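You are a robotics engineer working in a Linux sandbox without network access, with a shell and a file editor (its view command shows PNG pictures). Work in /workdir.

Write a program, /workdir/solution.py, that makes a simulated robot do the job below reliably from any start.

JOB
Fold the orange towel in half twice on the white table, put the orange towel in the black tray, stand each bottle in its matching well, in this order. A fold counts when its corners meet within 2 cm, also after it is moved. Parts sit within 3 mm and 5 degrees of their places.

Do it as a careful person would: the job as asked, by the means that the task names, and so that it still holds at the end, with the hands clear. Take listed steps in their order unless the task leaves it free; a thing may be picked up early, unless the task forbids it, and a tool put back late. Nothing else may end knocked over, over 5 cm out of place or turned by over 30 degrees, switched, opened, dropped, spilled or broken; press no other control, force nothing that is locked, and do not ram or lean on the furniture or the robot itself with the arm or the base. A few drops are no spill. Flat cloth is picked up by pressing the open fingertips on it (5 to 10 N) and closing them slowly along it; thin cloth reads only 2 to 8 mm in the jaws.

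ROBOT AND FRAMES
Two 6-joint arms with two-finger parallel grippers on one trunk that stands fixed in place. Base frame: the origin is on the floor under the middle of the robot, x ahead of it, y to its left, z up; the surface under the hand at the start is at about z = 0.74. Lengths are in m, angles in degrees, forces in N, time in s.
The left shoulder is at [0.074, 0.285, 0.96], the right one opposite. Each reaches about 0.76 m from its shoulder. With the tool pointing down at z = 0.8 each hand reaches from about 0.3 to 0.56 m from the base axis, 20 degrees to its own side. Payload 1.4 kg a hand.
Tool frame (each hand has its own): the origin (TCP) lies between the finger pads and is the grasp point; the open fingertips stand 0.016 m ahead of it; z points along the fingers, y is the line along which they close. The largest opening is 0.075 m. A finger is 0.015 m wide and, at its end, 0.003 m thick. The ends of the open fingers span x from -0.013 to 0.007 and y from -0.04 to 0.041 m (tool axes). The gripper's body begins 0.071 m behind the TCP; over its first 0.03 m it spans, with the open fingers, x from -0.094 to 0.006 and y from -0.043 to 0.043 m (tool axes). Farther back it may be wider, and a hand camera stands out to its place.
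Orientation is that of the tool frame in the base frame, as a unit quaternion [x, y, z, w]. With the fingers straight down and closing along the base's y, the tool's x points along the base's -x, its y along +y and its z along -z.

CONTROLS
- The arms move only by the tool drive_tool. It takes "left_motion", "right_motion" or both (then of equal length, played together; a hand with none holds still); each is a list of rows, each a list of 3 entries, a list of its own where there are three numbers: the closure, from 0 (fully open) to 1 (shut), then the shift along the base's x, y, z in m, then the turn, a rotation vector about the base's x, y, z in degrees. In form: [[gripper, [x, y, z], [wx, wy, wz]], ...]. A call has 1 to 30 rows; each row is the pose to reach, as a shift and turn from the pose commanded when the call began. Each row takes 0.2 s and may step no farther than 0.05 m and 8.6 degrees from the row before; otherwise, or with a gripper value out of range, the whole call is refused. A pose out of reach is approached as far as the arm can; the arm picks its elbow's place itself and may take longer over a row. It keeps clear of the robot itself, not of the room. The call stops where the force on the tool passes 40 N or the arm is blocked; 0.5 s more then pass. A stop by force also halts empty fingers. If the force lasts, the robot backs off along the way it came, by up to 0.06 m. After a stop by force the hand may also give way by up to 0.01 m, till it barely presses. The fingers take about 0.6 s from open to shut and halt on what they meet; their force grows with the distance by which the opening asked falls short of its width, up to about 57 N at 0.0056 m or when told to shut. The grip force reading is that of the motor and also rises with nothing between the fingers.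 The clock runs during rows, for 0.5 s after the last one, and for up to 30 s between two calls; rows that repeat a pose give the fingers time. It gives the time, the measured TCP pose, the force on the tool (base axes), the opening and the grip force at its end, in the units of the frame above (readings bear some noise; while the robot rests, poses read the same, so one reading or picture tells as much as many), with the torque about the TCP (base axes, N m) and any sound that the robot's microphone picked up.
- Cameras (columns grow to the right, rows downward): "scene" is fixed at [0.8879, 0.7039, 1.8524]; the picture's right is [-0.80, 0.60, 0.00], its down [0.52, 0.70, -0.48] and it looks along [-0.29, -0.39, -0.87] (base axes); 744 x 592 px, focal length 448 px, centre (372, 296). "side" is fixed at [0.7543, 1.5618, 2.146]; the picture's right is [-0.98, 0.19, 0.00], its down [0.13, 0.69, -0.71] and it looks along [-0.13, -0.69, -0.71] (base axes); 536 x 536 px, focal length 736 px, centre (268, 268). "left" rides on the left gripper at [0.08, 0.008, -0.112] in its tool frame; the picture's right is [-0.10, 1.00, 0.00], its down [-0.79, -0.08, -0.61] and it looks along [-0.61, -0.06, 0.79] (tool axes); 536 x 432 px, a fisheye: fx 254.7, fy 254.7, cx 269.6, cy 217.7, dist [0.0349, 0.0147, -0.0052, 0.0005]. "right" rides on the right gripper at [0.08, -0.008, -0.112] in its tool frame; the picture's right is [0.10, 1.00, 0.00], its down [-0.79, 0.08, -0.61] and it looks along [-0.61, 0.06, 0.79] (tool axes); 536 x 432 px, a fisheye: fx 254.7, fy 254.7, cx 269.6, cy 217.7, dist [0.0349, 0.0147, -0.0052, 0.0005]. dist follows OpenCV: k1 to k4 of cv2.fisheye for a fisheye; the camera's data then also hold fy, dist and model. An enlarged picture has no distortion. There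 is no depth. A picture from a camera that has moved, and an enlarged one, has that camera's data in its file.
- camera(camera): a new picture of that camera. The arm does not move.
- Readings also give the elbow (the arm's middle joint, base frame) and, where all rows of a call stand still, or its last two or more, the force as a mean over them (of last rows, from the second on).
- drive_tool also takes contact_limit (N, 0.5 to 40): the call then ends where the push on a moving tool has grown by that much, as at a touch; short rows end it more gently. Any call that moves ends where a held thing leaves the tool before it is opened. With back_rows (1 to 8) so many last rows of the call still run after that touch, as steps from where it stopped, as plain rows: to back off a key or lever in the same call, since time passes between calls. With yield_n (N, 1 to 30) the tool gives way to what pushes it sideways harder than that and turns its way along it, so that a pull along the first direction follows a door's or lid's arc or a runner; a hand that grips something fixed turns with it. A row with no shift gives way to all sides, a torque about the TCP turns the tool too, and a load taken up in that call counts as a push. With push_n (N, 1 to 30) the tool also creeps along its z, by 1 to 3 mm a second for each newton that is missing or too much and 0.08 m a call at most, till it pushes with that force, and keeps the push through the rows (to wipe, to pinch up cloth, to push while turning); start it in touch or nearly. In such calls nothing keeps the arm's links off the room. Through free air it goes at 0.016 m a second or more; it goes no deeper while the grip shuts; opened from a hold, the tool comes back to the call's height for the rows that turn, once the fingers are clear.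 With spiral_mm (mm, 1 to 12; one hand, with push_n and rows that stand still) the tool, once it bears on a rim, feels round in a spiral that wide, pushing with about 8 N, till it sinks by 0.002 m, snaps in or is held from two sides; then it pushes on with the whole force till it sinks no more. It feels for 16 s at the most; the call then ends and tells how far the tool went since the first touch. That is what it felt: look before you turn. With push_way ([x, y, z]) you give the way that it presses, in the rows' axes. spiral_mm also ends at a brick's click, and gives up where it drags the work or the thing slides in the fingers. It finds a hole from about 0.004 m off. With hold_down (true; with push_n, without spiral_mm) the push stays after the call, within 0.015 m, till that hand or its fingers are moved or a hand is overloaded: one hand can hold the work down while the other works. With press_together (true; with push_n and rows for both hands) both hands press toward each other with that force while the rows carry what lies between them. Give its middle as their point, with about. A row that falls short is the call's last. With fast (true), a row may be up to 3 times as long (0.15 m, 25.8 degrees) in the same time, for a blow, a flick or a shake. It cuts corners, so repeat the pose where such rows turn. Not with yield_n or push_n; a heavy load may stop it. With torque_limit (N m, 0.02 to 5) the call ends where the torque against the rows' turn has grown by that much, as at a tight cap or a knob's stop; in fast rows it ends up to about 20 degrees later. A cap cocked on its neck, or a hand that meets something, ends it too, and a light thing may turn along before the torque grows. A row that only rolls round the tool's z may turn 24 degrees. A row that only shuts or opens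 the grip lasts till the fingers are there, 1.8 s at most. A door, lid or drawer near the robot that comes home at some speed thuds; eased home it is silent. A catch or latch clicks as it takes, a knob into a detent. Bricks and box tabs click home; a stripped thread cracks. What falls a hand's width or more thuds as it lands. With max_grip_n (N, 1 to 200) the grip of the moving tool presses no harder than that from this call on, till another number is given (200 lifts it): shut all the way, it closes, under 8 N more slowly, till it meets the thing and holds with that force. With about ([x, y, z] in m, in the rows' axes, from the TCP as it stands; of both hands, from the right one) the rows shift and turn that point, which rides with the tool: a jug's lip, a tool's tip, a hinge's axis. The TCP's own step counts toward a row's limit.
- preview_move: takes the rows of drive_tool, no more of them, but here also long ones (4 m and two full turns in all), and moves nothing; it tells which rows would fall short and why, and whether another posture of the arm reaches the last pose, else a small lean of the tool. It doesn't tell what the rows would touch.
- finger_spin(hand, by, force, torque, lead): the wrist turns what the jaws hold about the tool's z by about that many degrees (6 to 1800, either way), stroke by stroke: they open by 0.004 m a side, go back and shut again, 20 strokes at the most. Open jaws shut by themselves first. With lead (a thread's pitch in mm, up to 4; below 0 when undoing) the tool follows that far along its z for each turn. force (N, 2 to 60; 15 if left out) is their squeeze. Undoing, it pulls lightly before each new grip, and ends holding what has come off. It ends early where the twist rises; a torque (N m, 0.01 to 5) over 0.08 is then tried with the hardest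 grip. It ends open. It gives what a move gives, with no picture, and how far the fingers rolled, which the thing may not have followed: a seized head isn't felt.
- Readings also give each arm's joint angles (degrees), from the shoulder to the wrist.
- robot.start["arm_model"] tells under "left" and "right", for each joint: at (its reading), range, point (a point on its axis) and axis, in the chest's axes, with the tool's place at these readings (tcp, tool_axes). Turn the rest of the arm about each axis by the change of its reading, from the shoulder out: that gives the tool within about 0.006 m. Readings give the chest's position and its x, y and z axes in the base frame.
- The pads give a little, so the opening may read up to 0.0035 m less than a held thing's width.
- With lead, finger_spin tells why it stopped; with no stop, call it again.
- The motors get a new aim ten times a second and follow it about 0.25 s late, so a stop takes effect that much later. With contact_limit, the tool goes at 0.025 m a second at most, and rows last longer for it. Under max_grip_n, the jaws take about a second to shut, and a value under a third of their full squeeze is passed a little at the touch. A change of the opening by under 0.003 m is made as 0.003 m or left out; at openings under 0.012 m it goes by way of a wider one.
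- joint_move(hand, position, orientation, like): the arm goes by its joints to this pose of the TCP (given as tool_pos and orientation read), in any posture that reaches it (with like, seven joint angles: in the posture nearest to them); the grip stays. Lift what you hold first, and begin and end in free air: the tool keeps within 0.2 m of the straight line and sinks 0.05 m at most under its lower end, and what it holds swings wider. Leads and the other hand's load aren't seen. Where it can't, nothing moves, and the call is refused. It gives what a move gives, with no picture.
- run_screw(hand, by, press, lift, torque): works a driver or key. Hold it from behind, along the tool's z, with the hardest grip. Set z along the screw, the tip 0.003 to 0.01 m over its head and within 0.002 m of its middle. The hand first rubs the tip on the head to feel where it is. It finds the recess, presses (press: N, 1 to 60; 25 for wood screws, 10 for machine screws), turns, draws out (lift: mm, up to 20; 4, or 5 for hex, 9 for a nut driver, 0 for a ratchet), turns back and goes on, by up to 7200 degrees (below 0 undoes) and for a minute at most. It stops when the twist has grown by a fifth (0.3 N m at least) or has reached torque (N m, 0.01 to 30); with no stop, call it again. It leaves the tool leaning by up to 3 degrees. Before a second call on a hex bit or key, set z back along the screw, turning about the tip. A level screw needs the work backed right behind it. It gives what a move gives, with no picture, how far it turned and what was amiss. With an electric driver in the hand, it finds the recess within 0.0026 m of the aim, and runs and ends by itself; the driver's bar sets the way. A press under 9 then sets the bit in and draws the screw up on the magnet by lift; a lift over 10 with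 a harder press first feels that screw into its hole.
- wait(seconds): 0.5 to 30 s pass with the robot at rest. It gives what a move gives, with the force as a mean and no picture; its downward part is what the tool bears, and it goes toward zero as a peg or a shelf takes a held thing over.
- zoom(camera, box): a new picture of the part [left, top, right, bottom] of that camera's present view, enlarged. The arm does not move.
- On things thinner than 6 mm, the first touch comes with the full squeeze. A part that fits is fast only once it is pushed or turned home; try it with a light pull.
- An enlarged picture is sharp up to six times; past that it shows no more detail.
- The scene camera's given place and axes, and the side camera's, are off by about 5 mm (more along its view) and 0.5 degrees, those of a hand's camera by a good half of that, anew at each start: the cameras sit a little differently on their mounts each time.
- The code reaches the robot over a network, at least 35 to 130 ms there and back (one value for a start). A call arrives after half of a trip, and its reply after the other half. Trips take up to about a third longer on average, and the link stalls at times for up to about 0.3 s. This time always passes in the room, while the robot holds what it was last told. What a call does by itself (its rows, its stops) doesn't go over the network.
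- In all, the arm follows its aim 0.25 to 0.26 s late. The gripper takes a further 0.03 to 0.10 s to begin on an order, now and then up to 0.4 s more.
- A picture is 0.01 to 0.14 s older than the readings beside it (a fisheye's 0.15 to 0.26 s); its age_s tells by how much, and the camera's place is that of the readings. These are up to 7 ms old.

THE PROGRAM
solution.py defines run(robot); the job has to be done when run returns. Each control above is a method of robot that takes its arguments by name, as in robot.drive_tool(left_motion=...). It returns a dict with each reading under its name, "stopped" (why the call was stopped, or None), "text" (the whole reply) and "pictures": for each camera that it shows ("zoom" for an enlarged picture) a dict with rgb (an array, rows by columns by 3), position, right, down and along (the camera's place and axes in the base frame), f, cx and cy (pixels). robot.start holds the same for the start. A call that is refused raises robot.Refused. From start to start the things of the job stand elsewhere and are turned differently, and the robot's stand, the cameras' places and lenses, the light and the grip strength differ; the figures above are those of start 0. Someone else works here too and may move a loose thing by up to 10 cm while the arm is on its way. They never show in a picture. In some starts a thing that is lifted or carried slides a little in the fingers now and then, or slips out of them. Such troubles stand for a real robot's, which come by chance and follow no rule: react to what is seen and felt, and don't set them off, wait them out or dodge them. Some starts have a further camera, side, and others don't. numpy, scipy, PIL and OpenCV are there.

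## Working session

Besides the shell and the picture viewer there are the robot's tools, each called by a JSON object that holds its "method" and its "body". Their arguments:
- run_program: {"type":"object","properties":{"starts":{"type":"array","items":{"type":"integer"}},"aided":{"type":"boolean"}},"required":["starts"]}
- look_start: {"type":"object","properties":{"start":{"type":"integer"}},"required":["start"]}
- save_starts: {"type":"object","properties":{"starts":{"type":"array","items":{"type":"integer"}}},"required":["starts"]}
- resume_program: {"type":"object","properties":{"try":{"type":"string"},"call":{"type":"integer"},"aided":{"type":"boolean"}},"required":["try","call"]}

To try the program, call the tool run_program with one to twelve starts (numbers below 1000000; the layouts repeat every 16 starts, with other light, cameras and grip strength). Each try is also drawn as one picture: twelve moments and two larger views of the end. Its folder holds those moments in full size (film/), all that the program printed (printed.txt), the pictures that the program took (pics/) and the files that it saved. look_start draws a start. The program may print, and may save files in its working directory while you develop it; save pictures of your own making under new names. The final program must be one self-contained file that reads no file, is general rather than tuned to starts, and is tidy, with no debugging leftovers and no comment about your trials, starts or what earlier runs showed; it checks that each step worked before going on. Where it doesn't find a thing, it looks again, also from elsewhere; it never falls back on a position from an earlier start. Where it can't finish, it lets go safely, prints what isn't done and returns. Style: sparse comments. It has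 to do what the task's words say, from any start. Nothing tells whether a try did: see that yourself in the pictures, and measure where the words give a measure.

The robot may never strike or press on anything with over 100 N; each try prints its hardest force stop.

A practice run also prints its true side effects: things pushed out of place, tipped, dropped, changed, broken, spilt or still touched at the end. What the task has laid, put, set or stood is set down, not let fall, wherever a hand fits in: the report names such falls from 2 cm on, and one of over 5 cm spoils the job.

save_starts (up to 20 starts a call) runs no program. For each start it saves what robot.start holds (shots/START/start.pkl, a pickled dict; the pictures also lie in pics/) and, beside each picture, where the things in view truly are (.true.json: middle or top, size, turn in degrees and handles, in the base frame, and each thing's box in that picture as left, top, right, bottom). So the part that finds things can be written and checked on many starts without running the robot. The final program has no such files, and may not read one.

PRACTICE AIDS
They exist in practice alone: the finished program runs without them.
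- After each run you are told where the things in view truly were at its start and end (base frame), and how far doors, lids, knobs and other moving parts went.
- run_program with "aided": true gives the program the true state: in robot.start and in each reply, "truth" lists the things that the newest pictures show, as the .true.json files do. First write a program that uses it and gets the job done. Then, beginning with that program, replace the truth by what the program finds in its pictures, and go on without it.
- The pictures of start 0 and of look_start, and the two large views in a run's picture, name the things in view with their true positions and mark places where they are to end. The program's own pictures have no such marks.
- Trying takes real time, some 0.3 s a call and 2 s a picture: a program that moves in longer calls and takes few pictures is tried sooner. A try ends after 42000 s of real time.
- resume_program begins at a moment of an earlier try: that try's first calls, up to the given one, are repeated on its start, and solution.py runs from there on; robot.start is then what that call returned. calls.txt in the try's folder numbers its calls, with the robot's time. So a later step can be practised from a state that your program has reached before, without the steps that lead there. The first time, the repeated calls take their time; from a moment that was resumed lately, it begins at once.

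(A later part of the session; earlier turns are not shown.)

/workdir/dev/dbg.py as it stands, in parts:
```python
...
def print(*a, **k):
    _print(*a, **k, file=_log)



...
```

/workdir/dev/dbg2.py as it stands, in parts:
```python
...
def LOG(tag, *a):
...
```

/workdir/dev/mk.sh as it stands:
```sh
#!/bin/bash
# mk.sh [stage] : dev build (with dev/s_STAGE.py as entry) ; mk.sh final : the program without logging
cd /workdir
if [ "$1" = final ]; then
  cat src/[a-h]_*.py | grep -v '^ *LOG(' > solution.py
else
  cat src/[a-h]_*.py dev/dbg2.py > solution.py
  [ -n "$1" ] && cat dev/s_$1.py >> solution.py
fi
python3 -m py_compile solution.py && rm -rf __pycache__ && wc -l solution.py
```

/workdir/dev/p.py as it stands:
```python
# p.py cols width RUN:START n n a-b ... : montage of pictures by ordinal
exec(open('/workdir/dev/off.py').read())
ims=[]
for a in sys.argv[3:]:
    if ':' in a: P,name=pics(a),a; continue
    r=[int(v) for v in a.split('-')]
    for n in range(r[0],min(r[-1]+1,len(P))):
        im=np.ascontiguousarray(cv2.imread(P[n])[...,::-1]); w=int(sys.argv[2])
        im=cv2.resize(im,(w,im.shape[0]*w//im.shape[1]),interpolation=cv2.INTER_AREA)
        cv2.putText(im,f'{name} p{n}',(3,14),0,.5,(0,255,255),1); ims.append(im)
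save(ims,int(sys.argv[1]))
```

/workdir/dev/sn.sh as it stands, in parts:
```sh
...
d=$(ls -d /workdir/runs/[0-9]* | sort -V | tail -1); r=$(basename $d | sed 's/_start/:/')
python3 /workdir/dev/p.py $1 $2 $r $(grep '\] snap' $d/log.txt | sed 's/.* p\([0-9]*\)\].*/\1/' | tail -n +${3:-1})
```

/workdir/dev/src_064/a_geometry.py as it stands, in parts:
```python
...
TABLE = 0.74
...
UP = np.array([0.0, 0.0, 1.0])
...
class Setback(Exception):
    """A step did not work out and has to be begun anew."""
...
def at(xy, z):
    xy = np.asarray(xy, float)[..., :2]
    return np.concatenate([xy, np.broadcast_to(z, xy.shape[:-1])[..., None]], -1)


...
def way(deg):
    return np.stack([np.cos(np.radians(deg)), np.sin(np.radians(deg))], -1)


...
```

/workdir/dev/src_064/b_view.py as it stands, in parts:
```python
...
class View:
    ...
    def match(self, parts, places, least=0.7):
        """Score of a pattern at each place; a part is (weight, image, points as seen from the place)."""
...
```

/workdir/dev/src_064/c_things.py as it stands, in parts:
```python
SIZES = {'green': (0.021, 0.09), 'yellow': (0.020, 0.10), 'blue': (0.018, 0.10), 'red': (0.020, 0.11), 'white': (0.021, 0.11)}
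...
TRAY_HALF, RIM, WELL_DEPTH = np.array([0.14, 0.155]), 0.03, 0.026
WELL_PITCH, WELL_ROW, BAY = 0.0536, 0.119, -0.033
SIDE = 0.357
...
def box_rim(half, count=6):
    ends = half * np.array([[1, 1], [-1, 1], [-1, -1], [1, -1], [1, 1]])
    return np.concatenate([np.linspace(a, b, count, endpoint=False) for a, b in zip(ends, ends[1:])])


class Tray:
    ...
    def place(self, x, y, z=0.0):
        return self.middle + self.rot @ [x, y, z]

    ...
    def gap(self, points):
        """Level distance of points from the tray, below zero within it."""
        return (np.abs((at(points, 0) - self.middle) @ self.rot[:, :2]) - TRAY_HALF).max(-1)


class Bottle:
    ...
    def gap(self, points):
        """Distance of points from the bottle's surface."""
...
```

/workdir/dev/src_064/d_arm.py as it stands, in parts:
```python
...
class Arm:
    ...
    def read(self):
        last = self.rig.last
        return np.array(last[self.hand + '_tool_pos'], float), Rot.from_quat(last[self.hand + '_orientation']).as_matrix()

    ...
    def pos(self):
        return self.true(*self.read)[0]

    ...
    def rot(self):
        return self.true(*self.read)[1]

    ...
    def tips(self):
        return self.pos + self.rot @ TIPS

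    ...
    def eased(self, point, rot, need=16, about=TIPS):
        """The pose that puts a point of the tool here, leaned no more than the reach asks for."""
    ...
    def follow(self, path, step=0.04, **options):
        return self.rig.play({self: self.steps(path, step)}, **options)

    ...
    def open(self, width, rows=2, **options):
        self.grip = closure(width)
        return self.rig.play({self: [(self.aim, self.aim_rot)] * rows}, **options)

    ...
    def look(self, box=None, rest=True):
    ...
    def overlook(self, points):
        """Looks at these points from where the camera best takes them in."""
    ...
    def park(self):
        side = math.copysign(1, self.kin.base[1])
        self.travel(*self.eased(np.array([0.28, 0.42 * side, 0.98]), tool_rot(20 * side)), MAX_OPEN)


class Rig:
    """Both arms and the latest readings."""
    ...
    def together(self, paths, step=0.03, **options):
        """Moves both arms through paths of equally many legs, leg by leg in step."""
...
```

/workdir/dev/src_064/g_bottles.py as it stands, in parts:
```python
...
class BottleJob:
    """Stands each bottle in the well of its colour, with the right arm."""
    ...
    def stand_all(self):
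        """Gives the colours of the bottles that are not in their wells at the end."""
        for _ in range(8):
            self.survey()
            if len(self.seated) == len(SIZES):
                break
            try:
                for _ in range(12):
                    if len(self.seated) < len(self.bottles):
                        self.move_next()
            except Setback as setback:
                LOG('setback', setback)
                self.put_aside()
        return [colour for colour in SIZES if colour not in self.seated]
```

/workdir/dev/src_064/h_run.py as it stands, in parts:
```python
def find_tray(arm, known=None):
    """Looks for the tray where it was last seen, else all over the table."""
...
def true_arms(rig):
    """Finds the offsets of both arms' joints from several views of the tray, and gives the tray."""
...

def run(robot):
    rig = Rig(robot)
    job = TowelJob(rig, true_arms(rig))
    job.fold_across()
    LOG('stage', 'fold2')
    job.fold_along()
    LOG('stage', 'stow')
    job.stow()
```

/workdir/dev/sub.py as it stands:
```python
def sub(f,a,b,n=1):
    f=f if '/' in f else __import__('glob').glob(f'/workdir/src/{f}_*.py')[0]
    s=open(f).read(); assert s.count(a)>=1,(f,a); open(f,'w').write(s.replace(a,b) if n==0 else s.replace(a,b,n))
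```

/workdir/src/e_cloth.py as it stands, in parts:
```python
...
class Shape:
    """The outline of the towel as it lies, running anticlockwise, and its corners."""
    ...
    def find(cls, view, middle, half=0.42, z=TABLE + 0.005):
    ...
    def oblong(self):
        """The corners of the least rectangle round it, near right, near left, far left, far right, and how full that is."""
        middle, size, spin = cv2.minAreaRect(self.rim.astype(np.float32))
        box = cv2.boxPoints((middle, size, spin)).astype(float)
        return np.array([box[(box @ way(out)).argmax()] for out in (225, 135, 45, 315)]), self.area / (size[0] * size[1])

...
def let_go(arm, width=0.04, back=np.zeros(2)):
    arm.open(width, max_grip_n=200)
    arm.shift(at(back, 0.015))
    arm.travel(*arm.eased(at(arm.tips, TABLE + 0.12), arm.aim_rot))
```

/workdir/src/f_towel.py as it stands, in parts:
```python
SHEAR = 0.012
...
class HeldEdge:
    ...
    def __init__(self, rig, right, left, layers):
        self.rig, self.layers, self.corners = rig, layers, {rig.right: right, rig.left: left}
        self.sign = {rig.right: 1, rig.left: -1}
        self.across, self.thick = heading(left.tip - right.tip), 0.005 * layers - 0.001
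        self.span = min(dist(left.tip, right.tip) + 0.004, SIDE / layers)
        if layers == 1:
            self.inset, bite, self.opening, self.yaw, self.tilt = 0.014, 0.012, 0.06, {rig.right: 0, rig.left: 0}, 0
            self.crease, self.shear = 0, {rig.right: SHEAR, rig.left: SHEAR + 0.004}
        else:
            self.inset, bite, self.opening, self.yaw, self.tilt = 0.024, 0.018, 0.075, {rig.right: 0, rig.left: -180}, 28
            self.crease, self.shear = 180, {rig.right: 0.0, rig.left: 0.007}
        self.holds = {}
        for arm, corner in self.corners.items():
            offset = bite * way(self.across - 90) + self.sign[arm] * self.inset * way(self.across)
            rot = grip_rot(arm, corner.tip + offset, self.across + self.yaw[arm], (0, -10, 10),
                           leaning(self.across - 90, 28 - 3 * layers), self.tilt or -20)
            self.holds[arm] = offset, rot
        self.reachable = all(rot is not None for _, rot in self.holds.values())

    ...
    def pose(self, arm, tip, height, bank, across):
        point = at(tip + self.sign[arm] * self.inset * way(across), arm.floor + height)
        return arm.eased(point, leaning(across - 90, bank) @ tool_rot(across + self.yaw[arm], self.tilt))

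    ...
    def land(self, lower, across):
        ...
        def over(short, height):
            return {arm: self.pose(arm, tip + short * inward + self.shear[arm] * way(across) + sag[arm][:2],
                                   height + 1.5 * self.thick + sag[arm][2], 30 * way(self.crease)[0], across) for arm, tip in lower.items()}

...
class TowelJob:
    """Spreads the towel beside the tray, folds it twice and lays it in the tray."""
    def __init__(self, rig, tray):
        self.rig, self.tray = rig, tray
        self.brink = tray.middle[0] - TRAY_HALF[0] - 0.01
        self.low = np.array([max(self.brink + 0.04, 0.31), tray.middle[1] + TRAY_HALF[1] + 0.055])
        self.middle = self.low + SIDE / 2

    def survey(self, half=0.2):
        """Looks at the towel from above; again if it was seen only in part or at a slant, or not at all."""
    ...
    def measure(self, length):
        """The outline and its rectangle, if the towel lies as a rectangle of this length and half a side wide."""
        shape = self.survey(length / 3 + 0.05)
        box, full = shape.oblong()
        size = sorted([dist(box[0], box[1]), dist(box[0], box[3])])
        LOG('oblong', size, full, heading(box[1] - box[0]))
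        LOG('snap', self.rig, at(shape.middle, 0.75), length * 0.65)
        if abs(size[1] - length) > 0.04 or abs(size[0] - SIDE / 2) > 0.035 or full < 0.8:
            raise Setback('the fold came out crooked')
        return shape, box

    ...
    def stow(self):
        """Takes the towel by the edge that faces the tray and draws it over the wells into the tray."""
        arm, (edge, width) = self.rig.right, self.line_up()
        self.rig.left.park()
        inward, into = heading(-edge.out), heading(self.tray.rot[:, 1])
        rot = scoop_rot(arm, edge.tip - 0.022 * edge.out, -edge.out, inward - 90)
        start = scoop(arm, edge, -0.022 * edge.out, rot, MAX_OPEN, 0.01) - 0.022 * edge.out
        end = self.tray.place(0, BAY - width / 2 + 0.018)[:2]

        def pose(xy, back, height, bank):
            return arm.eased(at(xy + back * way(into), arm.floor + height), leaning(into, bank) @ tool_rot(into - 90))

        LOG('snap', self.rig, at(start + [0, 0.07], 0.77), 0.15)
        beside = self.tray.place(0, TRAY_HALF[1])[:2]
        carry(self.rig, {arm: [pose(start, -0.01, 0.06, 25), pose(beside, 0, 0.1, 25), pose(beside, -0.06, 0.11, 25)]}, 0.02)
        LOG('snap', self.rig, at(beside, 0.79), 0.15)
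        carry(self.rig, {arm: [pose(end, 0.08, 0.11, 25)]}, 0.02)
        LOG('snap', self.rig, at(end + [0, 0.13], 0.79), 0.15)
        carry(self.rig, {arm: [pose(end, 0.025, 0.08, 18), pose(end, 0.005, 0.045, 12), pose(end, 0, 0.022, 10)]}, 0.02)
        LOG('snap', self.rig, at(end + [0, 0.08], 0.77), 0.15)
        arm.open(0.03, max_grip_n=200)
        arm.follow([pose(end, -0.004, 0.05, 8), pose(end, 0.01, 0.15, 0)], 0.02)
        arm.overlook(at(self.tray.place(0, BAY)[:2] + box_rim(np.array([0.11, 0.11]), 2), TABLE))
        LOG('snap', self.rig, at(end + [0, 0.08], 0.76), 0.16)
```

View /tmp/m.png

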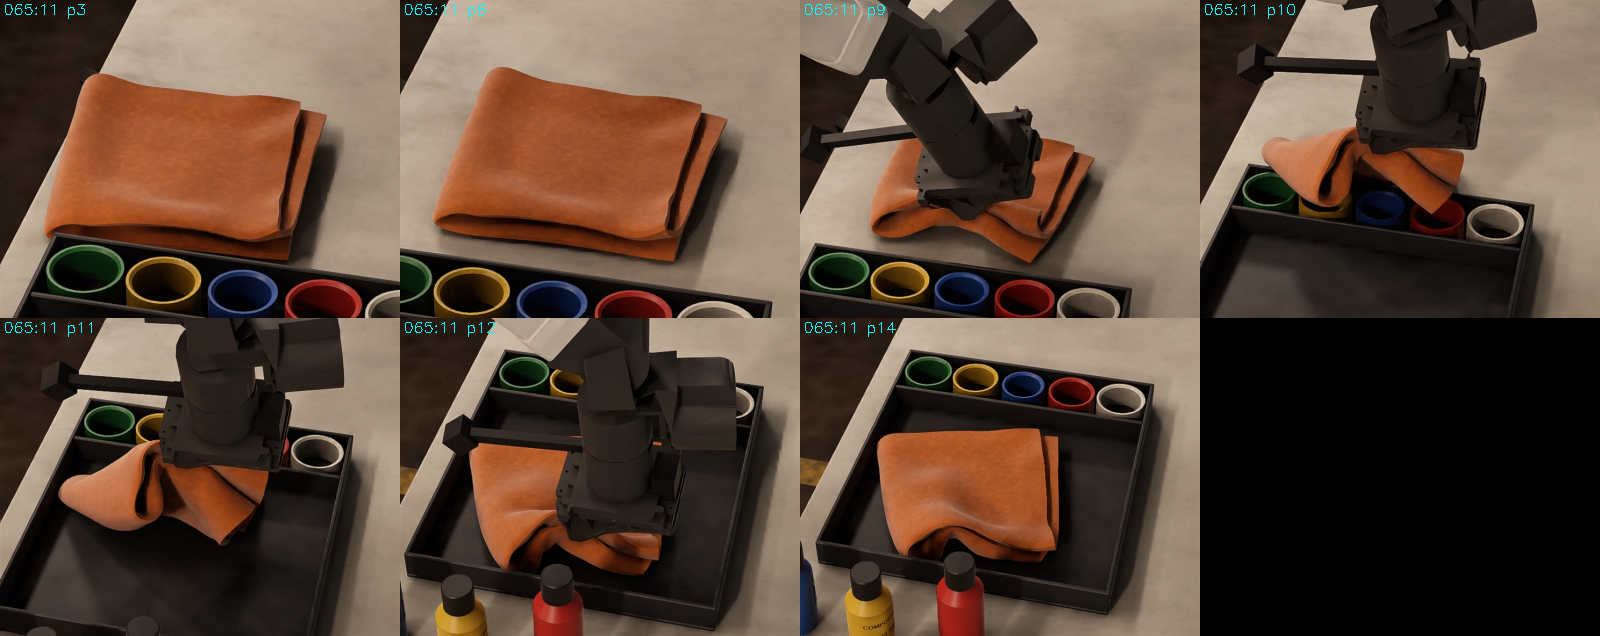

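```bash
cd /workdir && python3 - <<'E'
exec(open('dev/sub.py').read())
sub('f', "self.crease, self.shear = 0, {rig.right: SHEAR, rig.left: SHEAR + 0.004}", "self.crease, self.beyond = 0, {rig.right: [0, SHEAR], rig.left: [0, SHEAR + 0.004]}")
sub('f', "self.crease, self.shear = 180, {rig.right: 0.0, rig.left: 0.007}", "self.crease, self.beyond = 180, {rig.right: [0.005, 0], rig.left: [-0.001, 0.007]}")
sub('f', "self.shear[arm] * way(across)", "self.beyond[arm] @ way([across - 90, across])")
sub('f', "self.tray.place(0, BAY - width / 2 + 0.018)[:2]", "self.tray.place(0.008, BAY - width / 2 + 0.026)[:2]")
sub('f', "pose(beside, 0, 0.1, 25), pose(beside, -0.06, 0.11, 25)]", "pose(beside, 0, 0.09, 25), pose(beside, -0.06, 0.095, 25)]")
sub('f', "[pose(end, 0.08, 0.11, 25)]", "[pose(end, 0.08, 0.09, 25)]")
sub('f', "pose(end, 0.025, 0.08, 18)", "pose(end, 0.025, 0.07, 18)")
sub('f', '''        arm.overlook(at(self.tray.place(0, BAY)[:2] + box_rim(np.array([0.11, 0.11]), 2), TABLE))
        LOG('snap', self.rig, at(end + [0, 0.08], 0.76), 0.16)
''', '''        self.tray = find_tray(arm, self.tray)
        shape = Shape.find(arm.look(), self.tray.middle, 0.3, TABLE + 0.015)
        LOG('snap', self.rig, at(end + [0, 0.08], 0.76), 0.16)
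        if shape is None:
            raise Setback('the towel is not in the tray')
        local = (at(shape.rim, 0) - self.tray.middle) @ self.tray.rot[:, :2] - [0, BAY]
        LOG('stowed', 1000 * local.min(0), 1000 * local.max(0), shape.area / SIDE ** 2, shape.oblong()[1])
        if (np.abs(local) > BAY_HALF + 0.008).any():
            raise Setback('the towel hangs out of the tray')

    def lay_off(self):
        """Frees both hands after a setback; what they still hold is drawn out along the table, not dropped."""
        rig = self.rig
        for arm in (rig.right, rig.left):
            if arm.grip < 0.9 or arm.width < 0.001:
                let_go(arm)
                arm.park()
        homes = {rig.right: self.low, rig.left: self.low + [0, SIDE / (1 + self.folds)]}
        holding = [arm for arm in homes if arm.grip > 0.9]
        if holding and self.folds < 2:
            legs = [(0.2, 0.3), (0.17, 0.17), (0, 0.06), (0, 0.015)] if max(arm.pos[2] for arm in holding) > TABLE + 0.1 else [(0, 0.015)]
            rig.together({arm: [arm.eased(at(homes[arm] + [x, 0], arm.floor + z), arm.aim_rot) for x, z in legs] for arm in holding})
        for arm in holding:
            arm.follow([(arm.aim + UP * (arm.floor + 0.02 + RIM * (self.tray.gap(arm.tips) < 0.02) - arm.tips[2]), arm.aim_rot)], 0.02)
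            let_go(arm)
            arm.park()

    def work(self):
        """Folds and stows the towel, going back a step where one has failed; tells whether it lies in the tray."""
        for _ in range(6):
            try:
                for self.folds, step in list(enumerate((self.fold_across, self.fold_along, self.stow)))[self.folds:]:
                    LOG('stage', step.__name__)
                    step()
                return True
            except Setback as setback:
                LOG('setback', setback)
                self.lay_off()
        return False
''')
sub('f', "        self.middle = self.low + SIDE / 2\n", "        self.middle, self.folds = self.low + SIDE / 2, 0\n")
sub('f', "            raise Setback('the fold came out crooked')", "            self.folds = 1 if abs(size[1] - SIDE) < 0.04 and abs(size[0] - SIDE / 2) < 0.035 and full > 0.8 else 0\n            raise Setback('the fold came out crooked')")
sub('c', "WELL_PITCH, WELL_ROW, BAY = 0.0536, 0.119, -0.033", "WELL_PITCH, WELL_ROW, BAY, BAY_HALF = 0.0536, 0.119, -0.033, np.array([0.134, 0.116])")
sub('g', '''            self.survey()
            if len(self.seated) == len(SIZES):
                break
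            try:
''', '''            try:
                self.survey()
                if len(self.seated) == len(SIZES):
                    break
''')
s = open('src/h_run.py').read()
s = s[:s.index('def run(')] + '''def run(robot):
    rig, undone = Rig(robot), ['fold the towel and put it in the tray', 'stand the bottles in their wells']
    try:
        towel = TowelJob(rig, true_arms(rig))
        if towel.work():
            del undone[0]
            LOG('stage', 'bottles')
            undone = [f'stand the {colour} bottle in its well' for colour in BottleJob(rig, towel.tray).stand_all()]
    except Setback as setback:
        print('Stopped:', setback)
    for arm in (rig.right, rig.left):
        arm.park()
    print('Not done: ' + '; '.join(undone) if undone else 'Done.')
'''
open('src/h_run.py', 'w').write(s)
E
dev/mk.sh
```

```text
1864 solution.py
```

{"method": "run_program", "body": {"starts": [0,2,3,4,5,7,8,13], "aided": true}}

```text
start 0: the program ran to its end; ended at 1466 s after 1032 calls; force stops 2, the hardest at 40 N; side effects: none; picture: runs/066_start0/film.png
truly, at the start (base frame, m): orange towel middle [0.423, 0.229, 0.76], its own corners [[0.398, 0.278, 0.743], [0.293, 0.218, 0.743], [0.557, 0.095, 0.746], [0.434, 0.325, 0.747]], 35% lying open; white table top [0.55, 0.065, 0.74], turned -90.0 degrees; black tray top [0.37, -0.158, 0.744], turned -90.0 degrees; glaze bottle middle [0.266, -0.332, 0.795], turned 4.0 degrees; polish bottle middle [0.383, -0.345, 0.795], turned -53.0 degrees; sealant bottle middle [0.661, -0.224, 0.79], turned -32.0 degrees; compound bottle middle [0.274, -0.435, 0.79], turned 103.0 degrees; wax bottle middle [0.682, -0.352, 0.785], turned -171.0 degrees; black tray middle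 [0.37, -0.125, 0.755], turned -90.0 degrees
truly, at the end (base frame, m): orange towel middle [0.375, -0.157, 0.757], its own corners [[0.454, -0.079, 0.752], [0.476, -0.09, 0.753], [0.462, -0.093, 0.776], [0.44, -0.047, 0.75]], 29% lying open; white table top [0.55, 0.065, 0.74], turned -90.0 degrees; black tray top [0.37, -0.158, 0.744], turned -90.0 degrees; glaze bottle middle [0.478, -0.007, 0.799], turned 105.0 degrees; polish bottle middle [0.423, -0.006, 0.799], turned 0.0 degrees; sealant bottle middle [0.371, -0.006, 0.794], turned -2.0 degrees; compound bottle middle [0.316, -0.006, 0.794], turned 153.0 degrees; wax bottle middle [0.263, -0.005, 0.789], turned -94.0 degrees; black tray middle [0.37, -0.125, 0.755], turned -90.0 degrees
Done.

start 2: the program ran to its end; ended at 2682 s after 1824 calls; force stops 0; side effects: none; picture: runs/066_start2/film.png
truly, at the start (base frame, m): orange towel middle [0.401, 0.299, 0.761], its own corners [[0.381, 0.376, 0.743], [0.305, 0.28, 0.743], [0.555, 0.202, 0.746], [0.42, 0.399, 0.753]], 31% lying open; white table top [0.5, 0.165, 0.74], turned -90.0 degrees; black tray top [0.32, -0.058, 0.744], turned -90.0 degrees; glaze bottle middle [0.23, -0.24, 0.795], turned -153.0 degrees; polish bottle middle [0.319, -0.304, 0.795], turned 35.0 degrees; sealant bottle middle [0.592, -0.2, 0.79], turned -62.0 degrees; compound bottle middle [0.459, -0.337, 0.79], turned 74.0 degrees; wax bottle middle [0.611, -0.043, 0.785], turned -3.0 degrees; black tray middle [0.32, -0.025, 0.755], turned -90.0 degrees; timing belt middle [0.38, -0.685, 0.751], turned 0.0 degrees; brown kit box lid flap middle [0.335, -0.791, 0.741], turned to 0.0 degrees (shut 90.0, open 0.0)
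truly, at the end (base frame, m): orange towel middle [0.455, 0.344, 0.751], its own corners [[0.449, 0.475, 0.749], [0.304, 0.337, 0.743], [0.324, 0.183, 0.75], [0.432, 0.515, 0.743]], 42% lying open; white table top [0.5, 0.165, 0.74], turned -90.0 degrees; black tray top [0.32, -0.058, 0.744], turned -90.0 degrees; glaze bottle middle [0.23, -0.24, 0.795], turned -153.0 degrees; polish bottle middle [0.319, -0.304, 0.795], turned 35.0 degrees; sealant bottle middle [0.592, -0.2, 0.79], turned -62.0 degrees; compound bottle middle [0.459, -0.337, 0.79], turned 74.0 degrees; wax bottle middle [0.611, -0.043, 0.785], turned -3.0 degrees; timing belt middle [0.38, -0.685, 0.751], turned 0.0 degrees; brown kit box lid flap middle [0.335, -0.791, 0.741], turned to 0.0 degrees (shut 90.0, open 0.0)
truly, parts that move: brown kit box lid flap turns from 90 (shut) to 0 (open) degrees: 0 at the start, 0 to 0 on the way, 0 at the end
Not done: fold the towel and put it in the tray; stand the bottles in their wells

start 3: the program ran to its end; ended at 1889 s after 1278 calls; force stops 1, the hardest at 40 N; side effects: none; picture: runs/066_start3/film.png
truly, at the start (base frame, m): orange towel middle [0.486, 0.254, 0.76], its own corners [[0.396, 0.308, 0.743], [0.38, 0.19, 0.743], [0.67, 0.215, 0.745], [0.472, 0.356, 0.745]], 33% lying open; white table top [0.6, 0.065, 0.74], turned -90.0 degrees; black tray top [0.42, -0.158, 0.744], turned -90.0 degrees; glaze bottle middle [0.506, -0.456, 0.795], turned -60.0 degrees; polish bottle middle [0.4, -0.483, 0.795], turned 138.0 degrees; sealant bottle middle [0.682, -0.286, 0.79], turned 160.0 degrees; compound bottle middle [0.368, -0.352, 0.79], turned 158.0 degrees; wax bottle middle [0.59, -0.333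, 0.785], turned 37.0 degrees; black tray middle [0.42, -0.125, 0.755], turned -90.0 degrees; timing belt middle [0.48, -0.785, 0.751], turned 0.0 degrees; brown kit box lid flap middle [0.435, -0.891, 0.741], turned to 0.0 degrees (shut 90.0, open 0.0)
truly, at the end (base frame, m): orange towel middle [0.422, -0.177, 0.758], its own corners [[0.482, -0.064, 0.747], [0.497, -0.078, 0.752], [0.501, -0.078, 0.757], [0.368, -0.217, 0.789]], 27% lying open; white table top [0.6, 0.065, 0.74], turned -90.0 degrees; black tray top [0.426, -0.169, 0.744], turned -92.0 degrees; glaze bottle middle [0.54, -0.02, 0.799], turned -10.0 degrees; polish bottle middle [0.486, -0.018, 0.799], turned 178.0 degrees; sealant bottle middle [0.431, -0.016, 0.794], turned 170.0 degrees; compound bottle middle [0.377, -0.015, 0.794], turned 178.0 degrees; wax bottle middle [0.324, -0.013, 0.789], turned 77.0 degrees; black tray middle [0.427, -0.136, 0.755], turned -92.0 degrees
truly, parts that move: brown kit box lid flap turns from 90 (shut) to 0 (open) degrees: 0 at the start, 0 to 0 on the way, 0 at the end
Done.

start 4: the program ran to its end; ended at 840 s after 559 calls; force stops 1, the hardest at 40 N; side effects: none; picture: runs/066_start4/film.png
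truly, at the start (base frame, m): orange towel middle [0.543, 0.241, 0.76], its own corners [[0.516, 0.29, 0.743], [0.416, 0.228, 0.743], [0.679, 0.142, 0.745], [0.58, 0.362, 0.744]], 34% lying open; white table top [0.65, 0.015, 0.74], turned -90.0 degrees; black tray top [0.47, -0.208, 0.744], turned -90.0 degrees; glaze bottle middle [0.37, -0.38, 0.795], turned -150.0 degrees; polish bottle middle [0.534, -0.501, 0.795], turned -34.0 degrees; sealant bottle middle [0.709, -0.353, 0.79], turned -66.0 degrees; compound bottle middle [0.383, -0.514, 0.79], turned -171.0 degrees; wax bottle middle [0.491, -0.424, 0.785], turned 53.0 degrees; black tray middle [0.47, -0.175, 0.755], turned -90.0 degrees
truly, at the end (base frame, m): orange towel middle [0.533, 0.138, 0.747], its own corners [[0.624, 0.299, 0.749], [0.364, 0.164, 0.743], [0.355, 0.138, 0.743], [0.615, 0.299, 0.743]], 48% lying open; white table top [0.65, 0.015, 0.74], turned -90.0 degrees; black tray top [0.47, -0.208, 0.744], turned -90.0 degrees; glaze bottle middle [0.37, -0.38, 0.795], turned -150.0 degrees; polish bottle middle [0.534, -0.501, 0.795], turned -34.0 degrees; sealant bottle middle [0.709, -0.353, 0.79], turned -66.0 degrees; compound bottle middle [0.383, -0.514, 0.79], turned -171.0 degrees; wax bottle middle [0.491, -0.424, 0.785], turned 53.0 degrees; black tray middle [0.47, -0.175, 0.755], turned -90.0 degrees
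Not done: fold the towel and put it in the tray; stand the bottles in their wells

start 5: the program ran to its end; ended at 2779 s after 1697 calls; force stops 0; side effects: none; picture: runs/066_start5/film.png
truly, at the start (base frame, m): orange towel middle [0.368, 0.237, 0.761], its own corners [[0.336, 0.307, 0.743], [0.25, 0.215, 0.743], [0.524, 0.147, 0.746], [0.393, 0.35, 0.746]], 30% lying open; white table top [0.5, 0.015, 0.74], turned -90.0 degrees; black tray top [0.32, -0.208, 0.744], turned -90.0 degrees; glaze bottle middle [0.297, -0.411, 0.795], turned -22.0 degrees; polish bottle middle [0.202, -0.494, 0.795], turned -43.0 degrees; sealant bottle middle [0.614, -0.326, 0.79], turned 104.0 degrees; compound bottle middle [0.535, -0.355, 0.79], turned 24.0 degrees; wax bottle middle [0.464, -0.414, 0.785], turned -92.0 degrees; black tray middle [0.32, -0.175, 0.755], turned -90.0 degrees; timing belt middle [0.38, -0.835, 0.751], turned 0.0 degrees
truly, at the end (base frame, m): orange towel middle [0.535, 0.293, 0.747], its own corners [[0.353, 0.111, 0.758], [0.633, 0.321, 0.754], [0.668, 0.489, 0.771], [0.619, 0.188, 0.743]], 59% lying open; white table top [0.5, 0.015, 0.74], turned -90.0 degrees; black tray top [0.32, -0.208, 0.744], turned -90.0 degrees; glaze bottle middle [0.297, -0.411, 0.795], turned -22.0 degrees; polish bottle middle [0.202, -0.494, 0.795], turned -43.0 degrees; sealant bottle middle [0.614, -0.326, 0.79], turned 104.0 degrees; compound bottle middle [0.535, -0.355, 0.79], turned 24.0 degrees; wax bottle middle [0.464, -0.414, 0.785], turned -92.0 degrees; black tray middle [0.32, -0.175, 0.755], turned -90.0 degrees
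Not done: fold the towel and put it in the tray; stand the bottles in their wells

start 7: the program ran to its end; ended at 2648 s after 1830 calls; force stops 0; side effects: none; picture: runs/066_start7/film.png
truly, at the start (base frame, m): orange towel middle [0.398, 0.407, 0.759], its own corners [[0.324, 0.462, 0.743], [0.294, 0.348, 0.743], [0.573, 0.357, 0.745], [0.408, 0.523, 0.743]], 31% lying open; white table top [0.55, 0.115, 0.74], turned -90.0 degrees; black tray top [0.37, -0.108, 0.744], turned -90.0 degrees; glaze bottle middle [0.327, -0.305, 0.795], turned 20.0 degrees; polish bottle middle [0.395, -0.37, 0.795], turned 10.0 degrees; sealant bottle middle [0.257, -0.414, 0.79], turned 83.0 degrees; compound bottle middle [0.481, -0.403, 0.79], turned 16.0 degrees; wax bottle middle [0.638, -0.307, 0.785], turned 86.0 degrees; black tray middle [0.37, -0.075, 0.755], turned -90.0 degrees
truly, at the end (base frame, m): orange towel middle [0.575, 0.288, 0.75], its own corners [[0.639, 0.325, 0.754], [0.474, 0.12, 0.743], [0.603, 0.166, 0.743], [0.597, 0.48, 0.747]], 46% lying open; white table top [0.55, 0.115, 0.74], turned -90.0 degrees; black tray top [0.578, -0.04, 0.744], turned -117.0 degrees; glaze bottle middle [0.327, -0.305, 0.795], turned 20.0 degrees; polish bottle middle [0.395, -0.37, 0.795], turned 10.0 degrees; sealant bottle middle [0.257, -0.414, 0.79], turned 83.0 degrees; compound bottle middle [0.481, -0.403, 0.79], turned 16.0 degrees; wax bottle middle [0.638, -0.307, 0.785], turned 86.0 degrees; timing belt middle [0.43, -0.735, 0.751], turned 0.0 degrees
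Not done: fold the towel and put it in the tray; stand the bottles in their wells

start 8: the program ran to its end; ended at 1649 s after 1033 calls; force stops 0; side effects: none; picture: runs/066_start8/film.png
truly, at the start (base frame, m): orange towel middle [0.514, 0.331, 0.757], its own corners [[0.42, 0.381, 0.743], [0.425, 0.267, 0.743], [0.696, 0.282, 0.746], [0.507, 0.446, 0.744]], 37% lying open; white table top [0.6, 0.165, 0.74], turned -90.0 degrees; black tray top [0.42, -0.058, 0.744], turned -90.0 degrees; glaze bottle middle [0.317, -0.303, 0.795], turned -42.0 degrees; polish bottle middle [0.559, -0.305, 0.795], turned 73.0 degrees; sealant bottle middle [0.497, -0.231, 0.79], turned 166.0 degrees; compound bottle middle [0.666, -0.306, 0.79], turned -68.0 degrees; wax bottle middle [0.35, -0.231, 0.785], turned 157.0 degrees; black tray middle [0.42, -0.025, 0.755], turned -90.0 degrees; timing belt middle [0.48, -0.685, 0.751], turned 0.0 degrees; brown kit box lid flap middle [0.435, -0.791, 0.741], turned to 0.0 degrees (shut 90.0, open 0.0)
truly, at the end (base frame, m): orange towel middle [0.543, 0.478, 0.754], its own corners [[0.458, 0.534, 0.763], [0.645, 0.642, 0.746], [0.625, 0.499, 0.743], [0.559, 0.333, 0.745]], 34% lying open; white table top [0.6, 0.165, 0.74], turned -90.0 degrees; black tray top [0.42, -0.058, 0.744], turned -90.0 degrees; glaze bottle middle [0.317, -0.303, 0.795], turned -42.0 degrees; polish bottle middle [0.559, -0.305, 0.795], turned 73.0 degrees; sealant bottle middle [0.497, -0.231, 0.79], turned 166.0 degrees; compound bottle middle [0.666, -0.306, 0.79], turned -68.0 degrees; wax bottle middle [0.35, -0.231, 0.785], turned 157.0 degrees; timing belt middle [0.48, -0.685, 0.751], turned 0.0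 degrees
truly, parts that move: brown kit box lid flap turns from 90 (shut) to 0 (open) degrees: 0 at the start, 0 to 0 on the way, 0 at the end
Not done: fold the towel and put it in the tray; stand the bottles in their wells

start 13: the program ran to its end; ended at 858 s after 542 calls; force stops 0; side effects: none; picture: runs/066_start13/film.png
truly, at the start (base frame, m): orange towel middle [0.463, 0.168, 0.761], its own corners [[0.446, 0.237, 0.743], [0.363, 0.152, 0.743], [0.596, 0.103, 0.743], [0.467, 0.261, 0.757]], 29% lying open; white table top [0.65, 0.015, 0.74], turned -90.0 degrees; black tray top [0.47, -0.208, 0.744], turned -90.0 degrees; glaze bottle middle [0.339, -0.383, 0.795], turned 102.0 degrees; polish bottle middle [0.507, -0.378, 0.795], turned -86.0 degrees; sealant bottle middle [0.317, -0.462, 0.79], turned 25.0 degrees; compound bottle middle [0.4, -0.479, 0.79], turned -57.0 degrees; wax bottle middle [0.639, -0.391, 0.785], turned -43.0 degrees; black tray middle [0.47, -0.175, 0.755], turned -90.0 degrees
truly, at the end (base frame, m): orange towel middle [0.531, 0.156, 0.747], its own corners [[0.617, 0.311, 0.743], [0.628, 0.317, 0.743], [0.353, 0.169, 0.754], [0.342, 0.145, 0.743]], 50% lying open; white table top [0.65, 0.015, 0.74], turned -90.0 degrees; black tray top [0.47, -0.208, 0.744], turned -90.0 degrees; glaze bottle middle [0.339, -0.383, 0.795], turned 102.0 degrees; polish bottle middle [0.507, -0.378, 0.795], turned -86.0 degrees; sealant bottle middle [0.317, -0.462, 0.79], turned 25.0 degrees; compound bottle middle [0.4, -0.479, 0.79], turned -57.0 degrees; wax bottle middle [0.639, -0.391, 0.785], turned -43.0 degrees; black tray middle [0.47, -0.175, 0.755], turned -90.0 degrees
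Not done: fold the towel and put it in the tray; stand the bottles in their wells
```

```bash
cd /workdir && cat > dev/sum.py <<'E'
# sum.py RUN [maxlines] [starts]: one line per stage
import sys,glob,re
run=sys.argv[1]; mx=int(sys.argv[2]) if len(sys.argv)>2 else 12
for d in sorted(glob.glob(f'/workdir/runs/{run}_start*'),key=lambda d:int(d.split('start')[-1])):
    if len(sys.argv)>3 and d.split('start')[-1] not in sys.argv[3:]: continue
    print('==',d.split('/')[-1]); out=[]; cur=None
    for l in open(d+'/log.txt'):
        m=re.match(r'\[(\d+) p(\d+)\] (\w+) ?(.*)',l)
        if not m:
            if re.match(r'\w+(Error|Refused)',l): out.append([l.strip()[:150]])
            continue
        c,p,tag,rest=m.groups()
        if tag=='stage': cur=[f'{c}/p{p} {rest}:']; out.append(cur)
        elif cur is None: continue
        elif tag=='shape': cur.append(rest.split()[-1].strip(')')[2:4])
        elif tag=='pull': cur.append(rest.split()[1])
        elif tag=='setback': cur.append(f'!{c} '+rest.replace('the ','')[:26]+';')
        elif tag=='press': cur.append('slide')
        elif tag=='plan': cur.append(rest.split()[0][0]+('' if 'True' in rest else '*'))
        elif tag=='oblong': cur.append(re.sub(r'0\.(\d\d\d)\d',r'\1',rest.rsplit('.',1)[0]))
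        elif tag=='snap' and '[' not in rest and rest: last=rest
        if cur and tag=='oblong': cur.append('@')
        if cur and tag=='stowed': cur.append('@'); cur[-1]=last
        if cur and tag=='snap' and cur[-1]=='@': cur[-1]=rest
    for o in out[:mx]: print(' ',' '.join(o)[:int(__import__('os').environ.get('W',230))])
E
python3 dev/sum.py 066 6
```

```text
== 066_start0
  36/p11 fold_across: 35 L 71 NR 94 FL 93
  101/p23 fold1:
  158/p37 fold_along: 51 (187 368) 920 83 (289 86 743) (-12 15 4) (314 438 744) (6 12 5) slide 51 (187 372) 896 90 (301 248 743) (358 10 6) (646 263 744) (-330 0 1)
  176/p43 take2: !212 fingers did not catch towe; !242 strip did not lie straight;
  253/p57 fold_along: 45 (243 285) 819 89 (362 157 743) (-13 40 0) (430 248 743) (-163 12 4) !260 fold came out crooked;
  268/p60 fold_across: 45 L !282 fingers did not catch towe; 42 L 38 NR 39 FL 45 NR 41 NL 46 FL 49 NR 47 FL 50 NR 50 FL 53 NR 52 FR 48 NL 53 NR 54 FL !577 towel would not lie flat;
== 066_start2
  36/p11 fold_across: 31 L 57 NR 72 FR 95 NL 85 FR 97
  136/p29 fold1: !177 towel left fingers;
  187/p38 fold_across: 47 FL 49 NR 46 FL 48 NR 46 FL 48 NL !312 fingers did not catch towe; 48 NL 46 FL 48 NR 47 FL !388 fingers did not catch towe; 47 FL 45 NR 46 FL !446 fingers did not catch towe; 46 FL 45 NR 46 FL !506 fingers d
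  517/p99 fold_across: 46 L 49 NR 47 FL !571 fingers did not catch towe; 47 FL 47 NR 46 FL !630 fingers did not catch towe; 46 FL 46 NR 45 FL 48 NR 47 FL 47 NR 46 FL 47 NR 47 FL 48 NR !843 towel would not lie flat;
  851/p162 fold_across: 46 L 50 NR 45 FL 49 NR !926 fingers did not catch towe; 49 NR 45 FL 48 NR 47 FL 48 NR 47 FL 48 NR 46 FL 48 NR 46 FL 48 NR 47 FL !1177 fingers did not catch towe; !1180 towel would not lie flat;
  1188/p226 fold_across: 47 L 50 NR 43 FL 43 NR 42 FL 42 NR 41 FL 41 NR 41 FL 41 NR 41 FL 41 NR 41 FL 41 NR 41 FL 41 NR !1505 towel would not lie flat;
== 066_start3
  36/p11 fold_across: 33 L 64 NR 81 FR 83 NL 91 FL 00
  139/p29 fold1:
  191/p42 fold_along: 52 (183 371) 940 85 (317 97 743) (-9 14 7) (350 452 744) (7 9 5) slide 50 (183 370) 919 90 (667 257 744) (11 -6 5) (321 259 743) (14 12 5)
  209/p48 take2: !249 strip did not lie straight;
  260/p58 fold_along: 37 (221 256) 842 84 (395 45 743) (-22 148 0) (446 257 743) (-132 25 0) !267 fold came out crooked;
  275/p61 fold_across: 37 L 33 NR 41 FL 44 NR 50 FR 53 NR !394 hand did not get down to t; 53 NR !408 fingers did not catch towe; 53 NL 52 FR 55 NR 56 NL 55 FR 61 FL 60 NR 63 NL 59 FR !578 towel would not lie flat;
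== 066_start4
  36/p11 fold_across: 34 L 63 NR !69 fingers did not catch towe; 66 NR !84 fingers did not catch towe; 66 NL 50 NR 92 FL !137 fingers did not catch towe; 92 FR 91 FL 98
  188/p37 fold1: !214 fingers did not catch towe;
  248/p51 fold_along: 51 (194 369) 905 89 (398 16 743) (-21 15 1) (387 373 743) (4 6 6) slide 49 (200 361) 829 124 (350 135 743) (5 27 0) (602 323 743) (8 1 6) slide 48 (202 363) 808 119 (355 138 743) (9 26 0) (615 299 743) (9 0 6) 
  297/p62 fold_along: 48 (202 364) 807 119 (355 138 743) (9 26 0) (615 299 743) (9 0 6) slide 48 (202 362) 811 119 (355 138 743) (9 26 0) (615 299 743) (9 0 6) slide 48 (201 363) 809 119 (355 138 743) (9 26 0) (615 299 743) (9 0 6) 
  349/p74 fold_along: 48 (202 363) 808 119 (355 138 743) (9 26 0) (615 299 743) (9 0 6) slide 48 (202 363) 808 119 (355 138 743) (9 26 0) (615 299 743) (9 0 6) slide 48 (201 363) 810 119 (355 138 743) (9 26 0) (615 299 743) (9 0 6) 
  401/p86 fold_along: 48 (202 363) 807 119 (355 138 743) (9 26 0) (615 299 743) (9 0 6) slide 48 (201 364) 808 119 (355 138 743) (9 26 0) (615 299 743) (9 0 6) slide 48 (201 364) 807 119 (355 138 743) (9 26 0) (615 299 743) (9 0 6) 
== 066_start5
  36/p11 fold_across: 30 L 64 NR 80 FL 78
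  100/p23 fold1: !128 towel left fingers;
  138/p28 fold_across: 28 L 34 NR 35 FL 37 NR !211 fingers did not catch towe; 36 NR 36 FL !247 fingers did not catch towe; 37 NL 36 FR 38 NR 37 FL !330 fingers did not catch towe; 38 FL 39 NR 40 FL 41 NR 40 NL 40 FR !453 towel woul
  461/p83 fold_across: 42 L !475 fingers did not catch towe; 40 L 38 NR 41 FL 43 NR 41 NL 42 FR !590 fingers did not catch towe; 41 FR 39 NR 36 FL 44 NR !671 fingers did not catch towe; 44 NR 41 NL 40 FR !726 fingers did not catch t
  774/p135 fold_across: 37 FL 45 NR 44 FL 45 NR 47 FR 49 NL 48 FR 47 NL 46 FR 46 NL 44 NR 47 FL 54 NR 51 FR 50 NL 49 FL !1089 towel would not lie flat;
  1097/p190 fold_across: 56 NR 52 FR 53 FL 55 NR 50 FL 53 NR 54 FL 53 NR 48 FL 53 NR 53 NL 50 FR !1312 fingers did not catch towe; 49 FR 52 NL 50 NR 55 FR !1401 towel would not lie flat;
== 066_start7
  36/p11 fold_across: 31 L !46 towel is not where it was; 31 L 53 NR 91 FR 98 FL 98
  130/p29 fold1: !160 towel left fingers;
  170/p34 fold_across: 33 L 33 NR 39 NL 39 FL 39 NR 37 FR 40 FL !319 fingers did not catch towe; 40 FL 43 NR !358 fingers did not catch towe; 43 NR 43 FL !407 fingers did not catch towe; 43 FL 44 NR 44 NL 44 FR 42 FL !511 towel woul
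  519/p96 fold_across: 45 NR 47 FR 44 FL !583 fingers did not catch towe; 45 FL 47 NR 46 FR 45 FL !669 fingers did not catch towe; 45 FL 47 NR !708 fingers did not catch towe; 47 NR !726 fingers did not catch towe; 46 FR 44 NR 47 FL
  861/p157 fold_across: 49 L 49 NR 49 FR 47 NR !939 hand did not get down to t; 47 NR 48 FR 48 NL 50 NR !1016 fingers did not catch towe; 50 NR 49 FL 52 NR 52 FR 47 NR !1113 fingers did not catch towe; 48 NR !1130 fingers did not ca
  1181/p215 fold_across: 52 L !1196 fingers did not catch towe; 51 L 51 NR !1235 fingers did not catch towe; 51 NR 51 FR 49 NR !1297 hand did not get down to t; 49 FL 52 NR 51 FR 50 NR 53 FR 43 NL 53 NR !1432 fingers did not catch t
== 066_start8
  36/p11 fold_across: 37 L 63 NR 70
  79/p19 fold1: !124 towel did not lie down str;
  135/p30 fold_across: 69 FL 69 NR 63 FL 66
  197/p42 fold1:
  254/p56 fold_along: 51 (188 377) 936 90 (325 193 747) (-13 28 16) (319 545 743) (8 17 4) slide 50 (185 379) 884 91 (300 349 746) (363 14 1) (646 370 743) (-320 -5 3) slide 51 (185 381) 877 87 (307 345 746) (356 -5 1) (646 347 743)
  303/p67 fold_along: 51 (186 379) 878 87 (306 342 746) (357 -2 1) (646 347 743) (-312 8 1)
== 066_start13
  36/p11 fold_across: 29 L 65 NR 76
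  88/p21 fold1: !110 towel left fingers;
  120/p25 fold_across: 45 L 45 NR 46 FR 60 NL 58 FR 93
  236/p46 fold1:
  283/p58 fold_along: 52 (192 372) 924 88 (386 18 743) (-18 20 12) (385 373 743) (0 12 0) slide 50 (192 365) 871 118 (342 145 743) (11 24 11) (617 311 743) (11 6 0) slide 50 (193 365) 871 118 (342 145 743) (11 24 11) (617 311 743) (
  332/p69 fold_along: 50 (193 365) 870 118 (342 145 743) (11 24 11) (617 311 743) (11 6 0) slide 50 (193 366) 871 118 (342 145 743) (11 24 11) (617 311 743) (11 6 0) slide 50 (192 365) 871 118 (342 145 743) (11 24 11) (617 311 743) 
```

```bash
cd /workdir && for s in 2 5 7 13; do echo "== $s"; sed -n '/stage fold1/,/setback the towel left/p' runs/066_start$s/log.txt | sed '/setback the towel left/q' | grep -E 'shut|held|call|setback|snap' | sed 's/\b0\.\([0-9][0-9][0-9][0-9]\)/.\1/g' | cut -c1-230; done; sed -n '158,162p' runs/066_start7/calls.txt | cut -c1-250
```

```text
== 2
[151 p32] shut right [ 6.3 10.7  4.9] (-1.9000 -3.4000 5.1000)
[152 p32] held right .0032
[166 p35] shut left [3.4 2.8 0.7] (-1.8000 -.6000 5.2000)
[167 p35] held left .0027
[172 p36] snap (330 163 747) (105 25 118) (337 519 743) (120 12 111)
[177 p38] call right  [-1.6  1.8  1.3] 1.4000 stopped in row 3 (left hand): the held thing left the tool; the commanded pose is now the measured one
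[177 p38] call left  [ 0.1 -1.9 -2. ] .5000 stopped in row 3 (left hand): the held thing left the tool; the commanded pose is now the measured one
[177 p38] setback the towel left the fingers
== 5
[115 p26] shut right [5.7 4.1 2.2] (-.9000 -1.7000 4.8000)
[116 p26] held right .0040
[125 p28] shut left [ 3.8 -0.6  0.5] (-2.1000 -.3000 2.6000)
[126 p28] held left .0025
[128 p28] call right  [-0.4  4.  -6.2] .8000 stopped in row 10 (left hand): the held thing left the tool; the commanded pose is now the measured one
[128 p28] call left  [ .6449  .8489 -.4507] .3000 stopped in row 10 (left hand): the held thing left the tool; the commanded pose is now the measured one
[128 p28] setback the towel left the fingers
== 7
[145 p32] shut right [3.8 2.8 1.5] (-2.1000 .7000 4.5000)
[146 p32] held right .0025
[155 p34] shut left [3.2 1.9 1.5] (-1.1000 -.8000 5.1000)
[156 p34] held left .0025
[160 p34] call right astray [-16.7  -6.2 152.1] 15.8000 stopped in row 10 (left hand): the held thing left the tool; the commanded pose is now the measured one
[160 p34] call left astray [-10.   -1.1 158. ] 5.2000 stopped in row 10 (left hand): the held thing left the tool; the commanded pose is now the measured one
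[160 p34] setback the towel left the fingers
== 13
[98 p23] shut right [8.2 7.6 1.5] (-1.5000 -.7000 5.8000)
[99 p23] held right .0027
[108 p25] shut left [3.7 2.9 2.9] (-4.7000 .7000 8.9000)
[109 p25] held left .0130
[110 p25] call right  [ -5.4   1.5 -21.3] 1.5000 stopped in row 6 (left hand): the held thing left the tool; the commanded pose is now the measured one
[110 p25] call left  [ -9.1  -0.2 -16.7] 1.6000 stopped in row 6 (left hand): the held thing left the tool; the commanded pose is now the measured one
[110 p25] setback the towel left the fingers
158 233.3 s drive_tool
159 234.4 s wait
160 237.4 s drive_tool
161 238.7 s drive_tool
162 239.6 s drive_tool
```

```bash
cd /workdir && python3 dev/p.py 4 400 066:2 35 37-38 40 066:13 25 066:5 28 066:7 34 066:13 56; sed -n '/stage fold1/,/setback the towel left/p' runs/066_start13/log.txt | sed '/setback the towel left/q' | grep -E 'hover|touch' | cut -c1-150;  sed -n '105,112p' runs/066_start13/calls.txt
```

```text
[93 p22] hover right [10.8  3.8]
[97 p23] touch right floor 0.7460 miss [-1.2 -2.6] False (-3.5000 -2.0000 7.4000)
[103 p24] hover left [-2.7  1.2]
[107 p25] touch left floor 0.7414 miss [-2.4 -1. ] False (-4.8000 0.4000 11.6000)
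105 159.0 s drive_tool
106 160.1 s wait
107 160.2 s camera
108 163.5 s drive_tool
109 164.5 s drive_tool
110 166.7 s drive_tool
111 168.1 s drive_tool
112 168.9 s drive_tool
```

View /tmp/m.png

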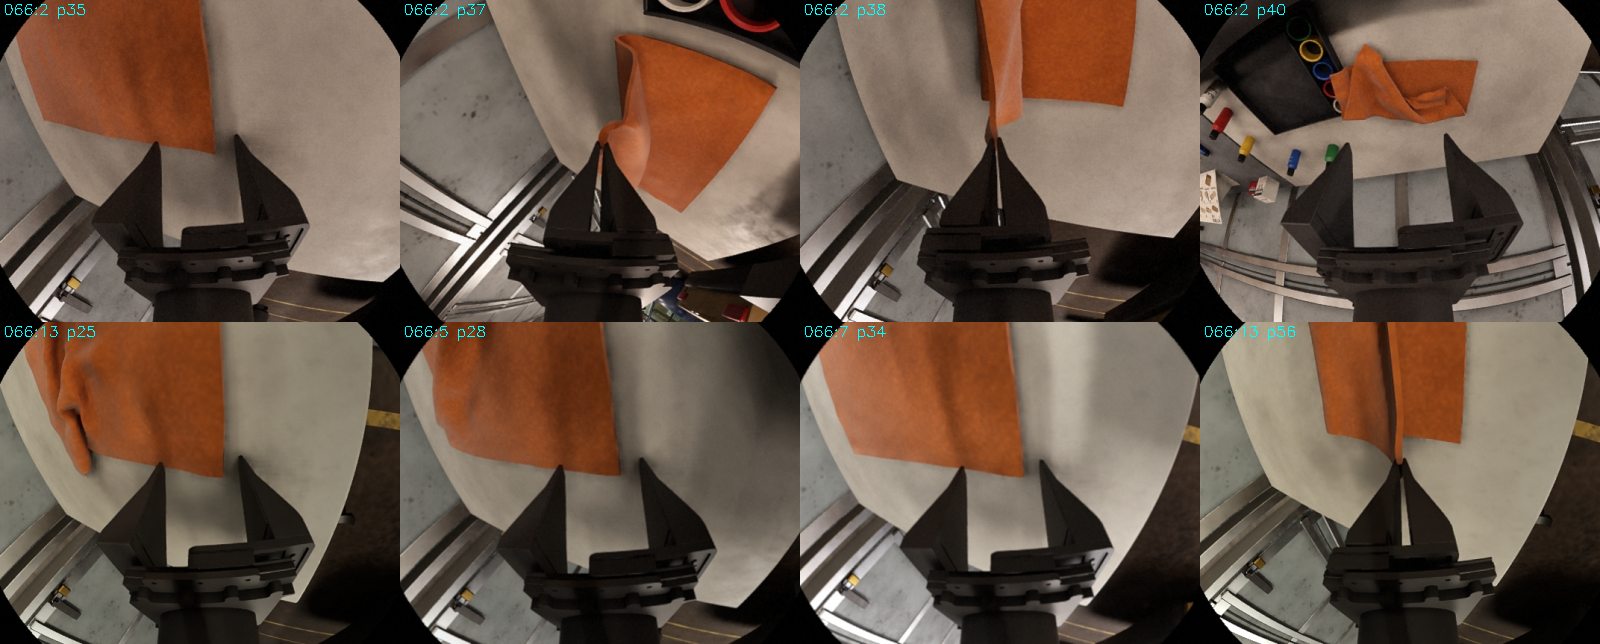

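```bash
cd /workdir && for s in 5 7 13; do sed -n '/setback the towel left/,$p' runs/066_start$s/log.txt | grep '\] shape' | head -5 | sed 's/.* p\([0-9]*\)\].*/\1/' | tr '\n' ' ' | sed "s/^/066:$s /"; done > /tmp/a; cat /tmp/a; python3 dev/p.py 5 330 $(cat /tmp/a)
```

```text
066:5 30 33 37 40 43 066:7 36 39 43 47 50 066:13 27 30 34 39 42 
```

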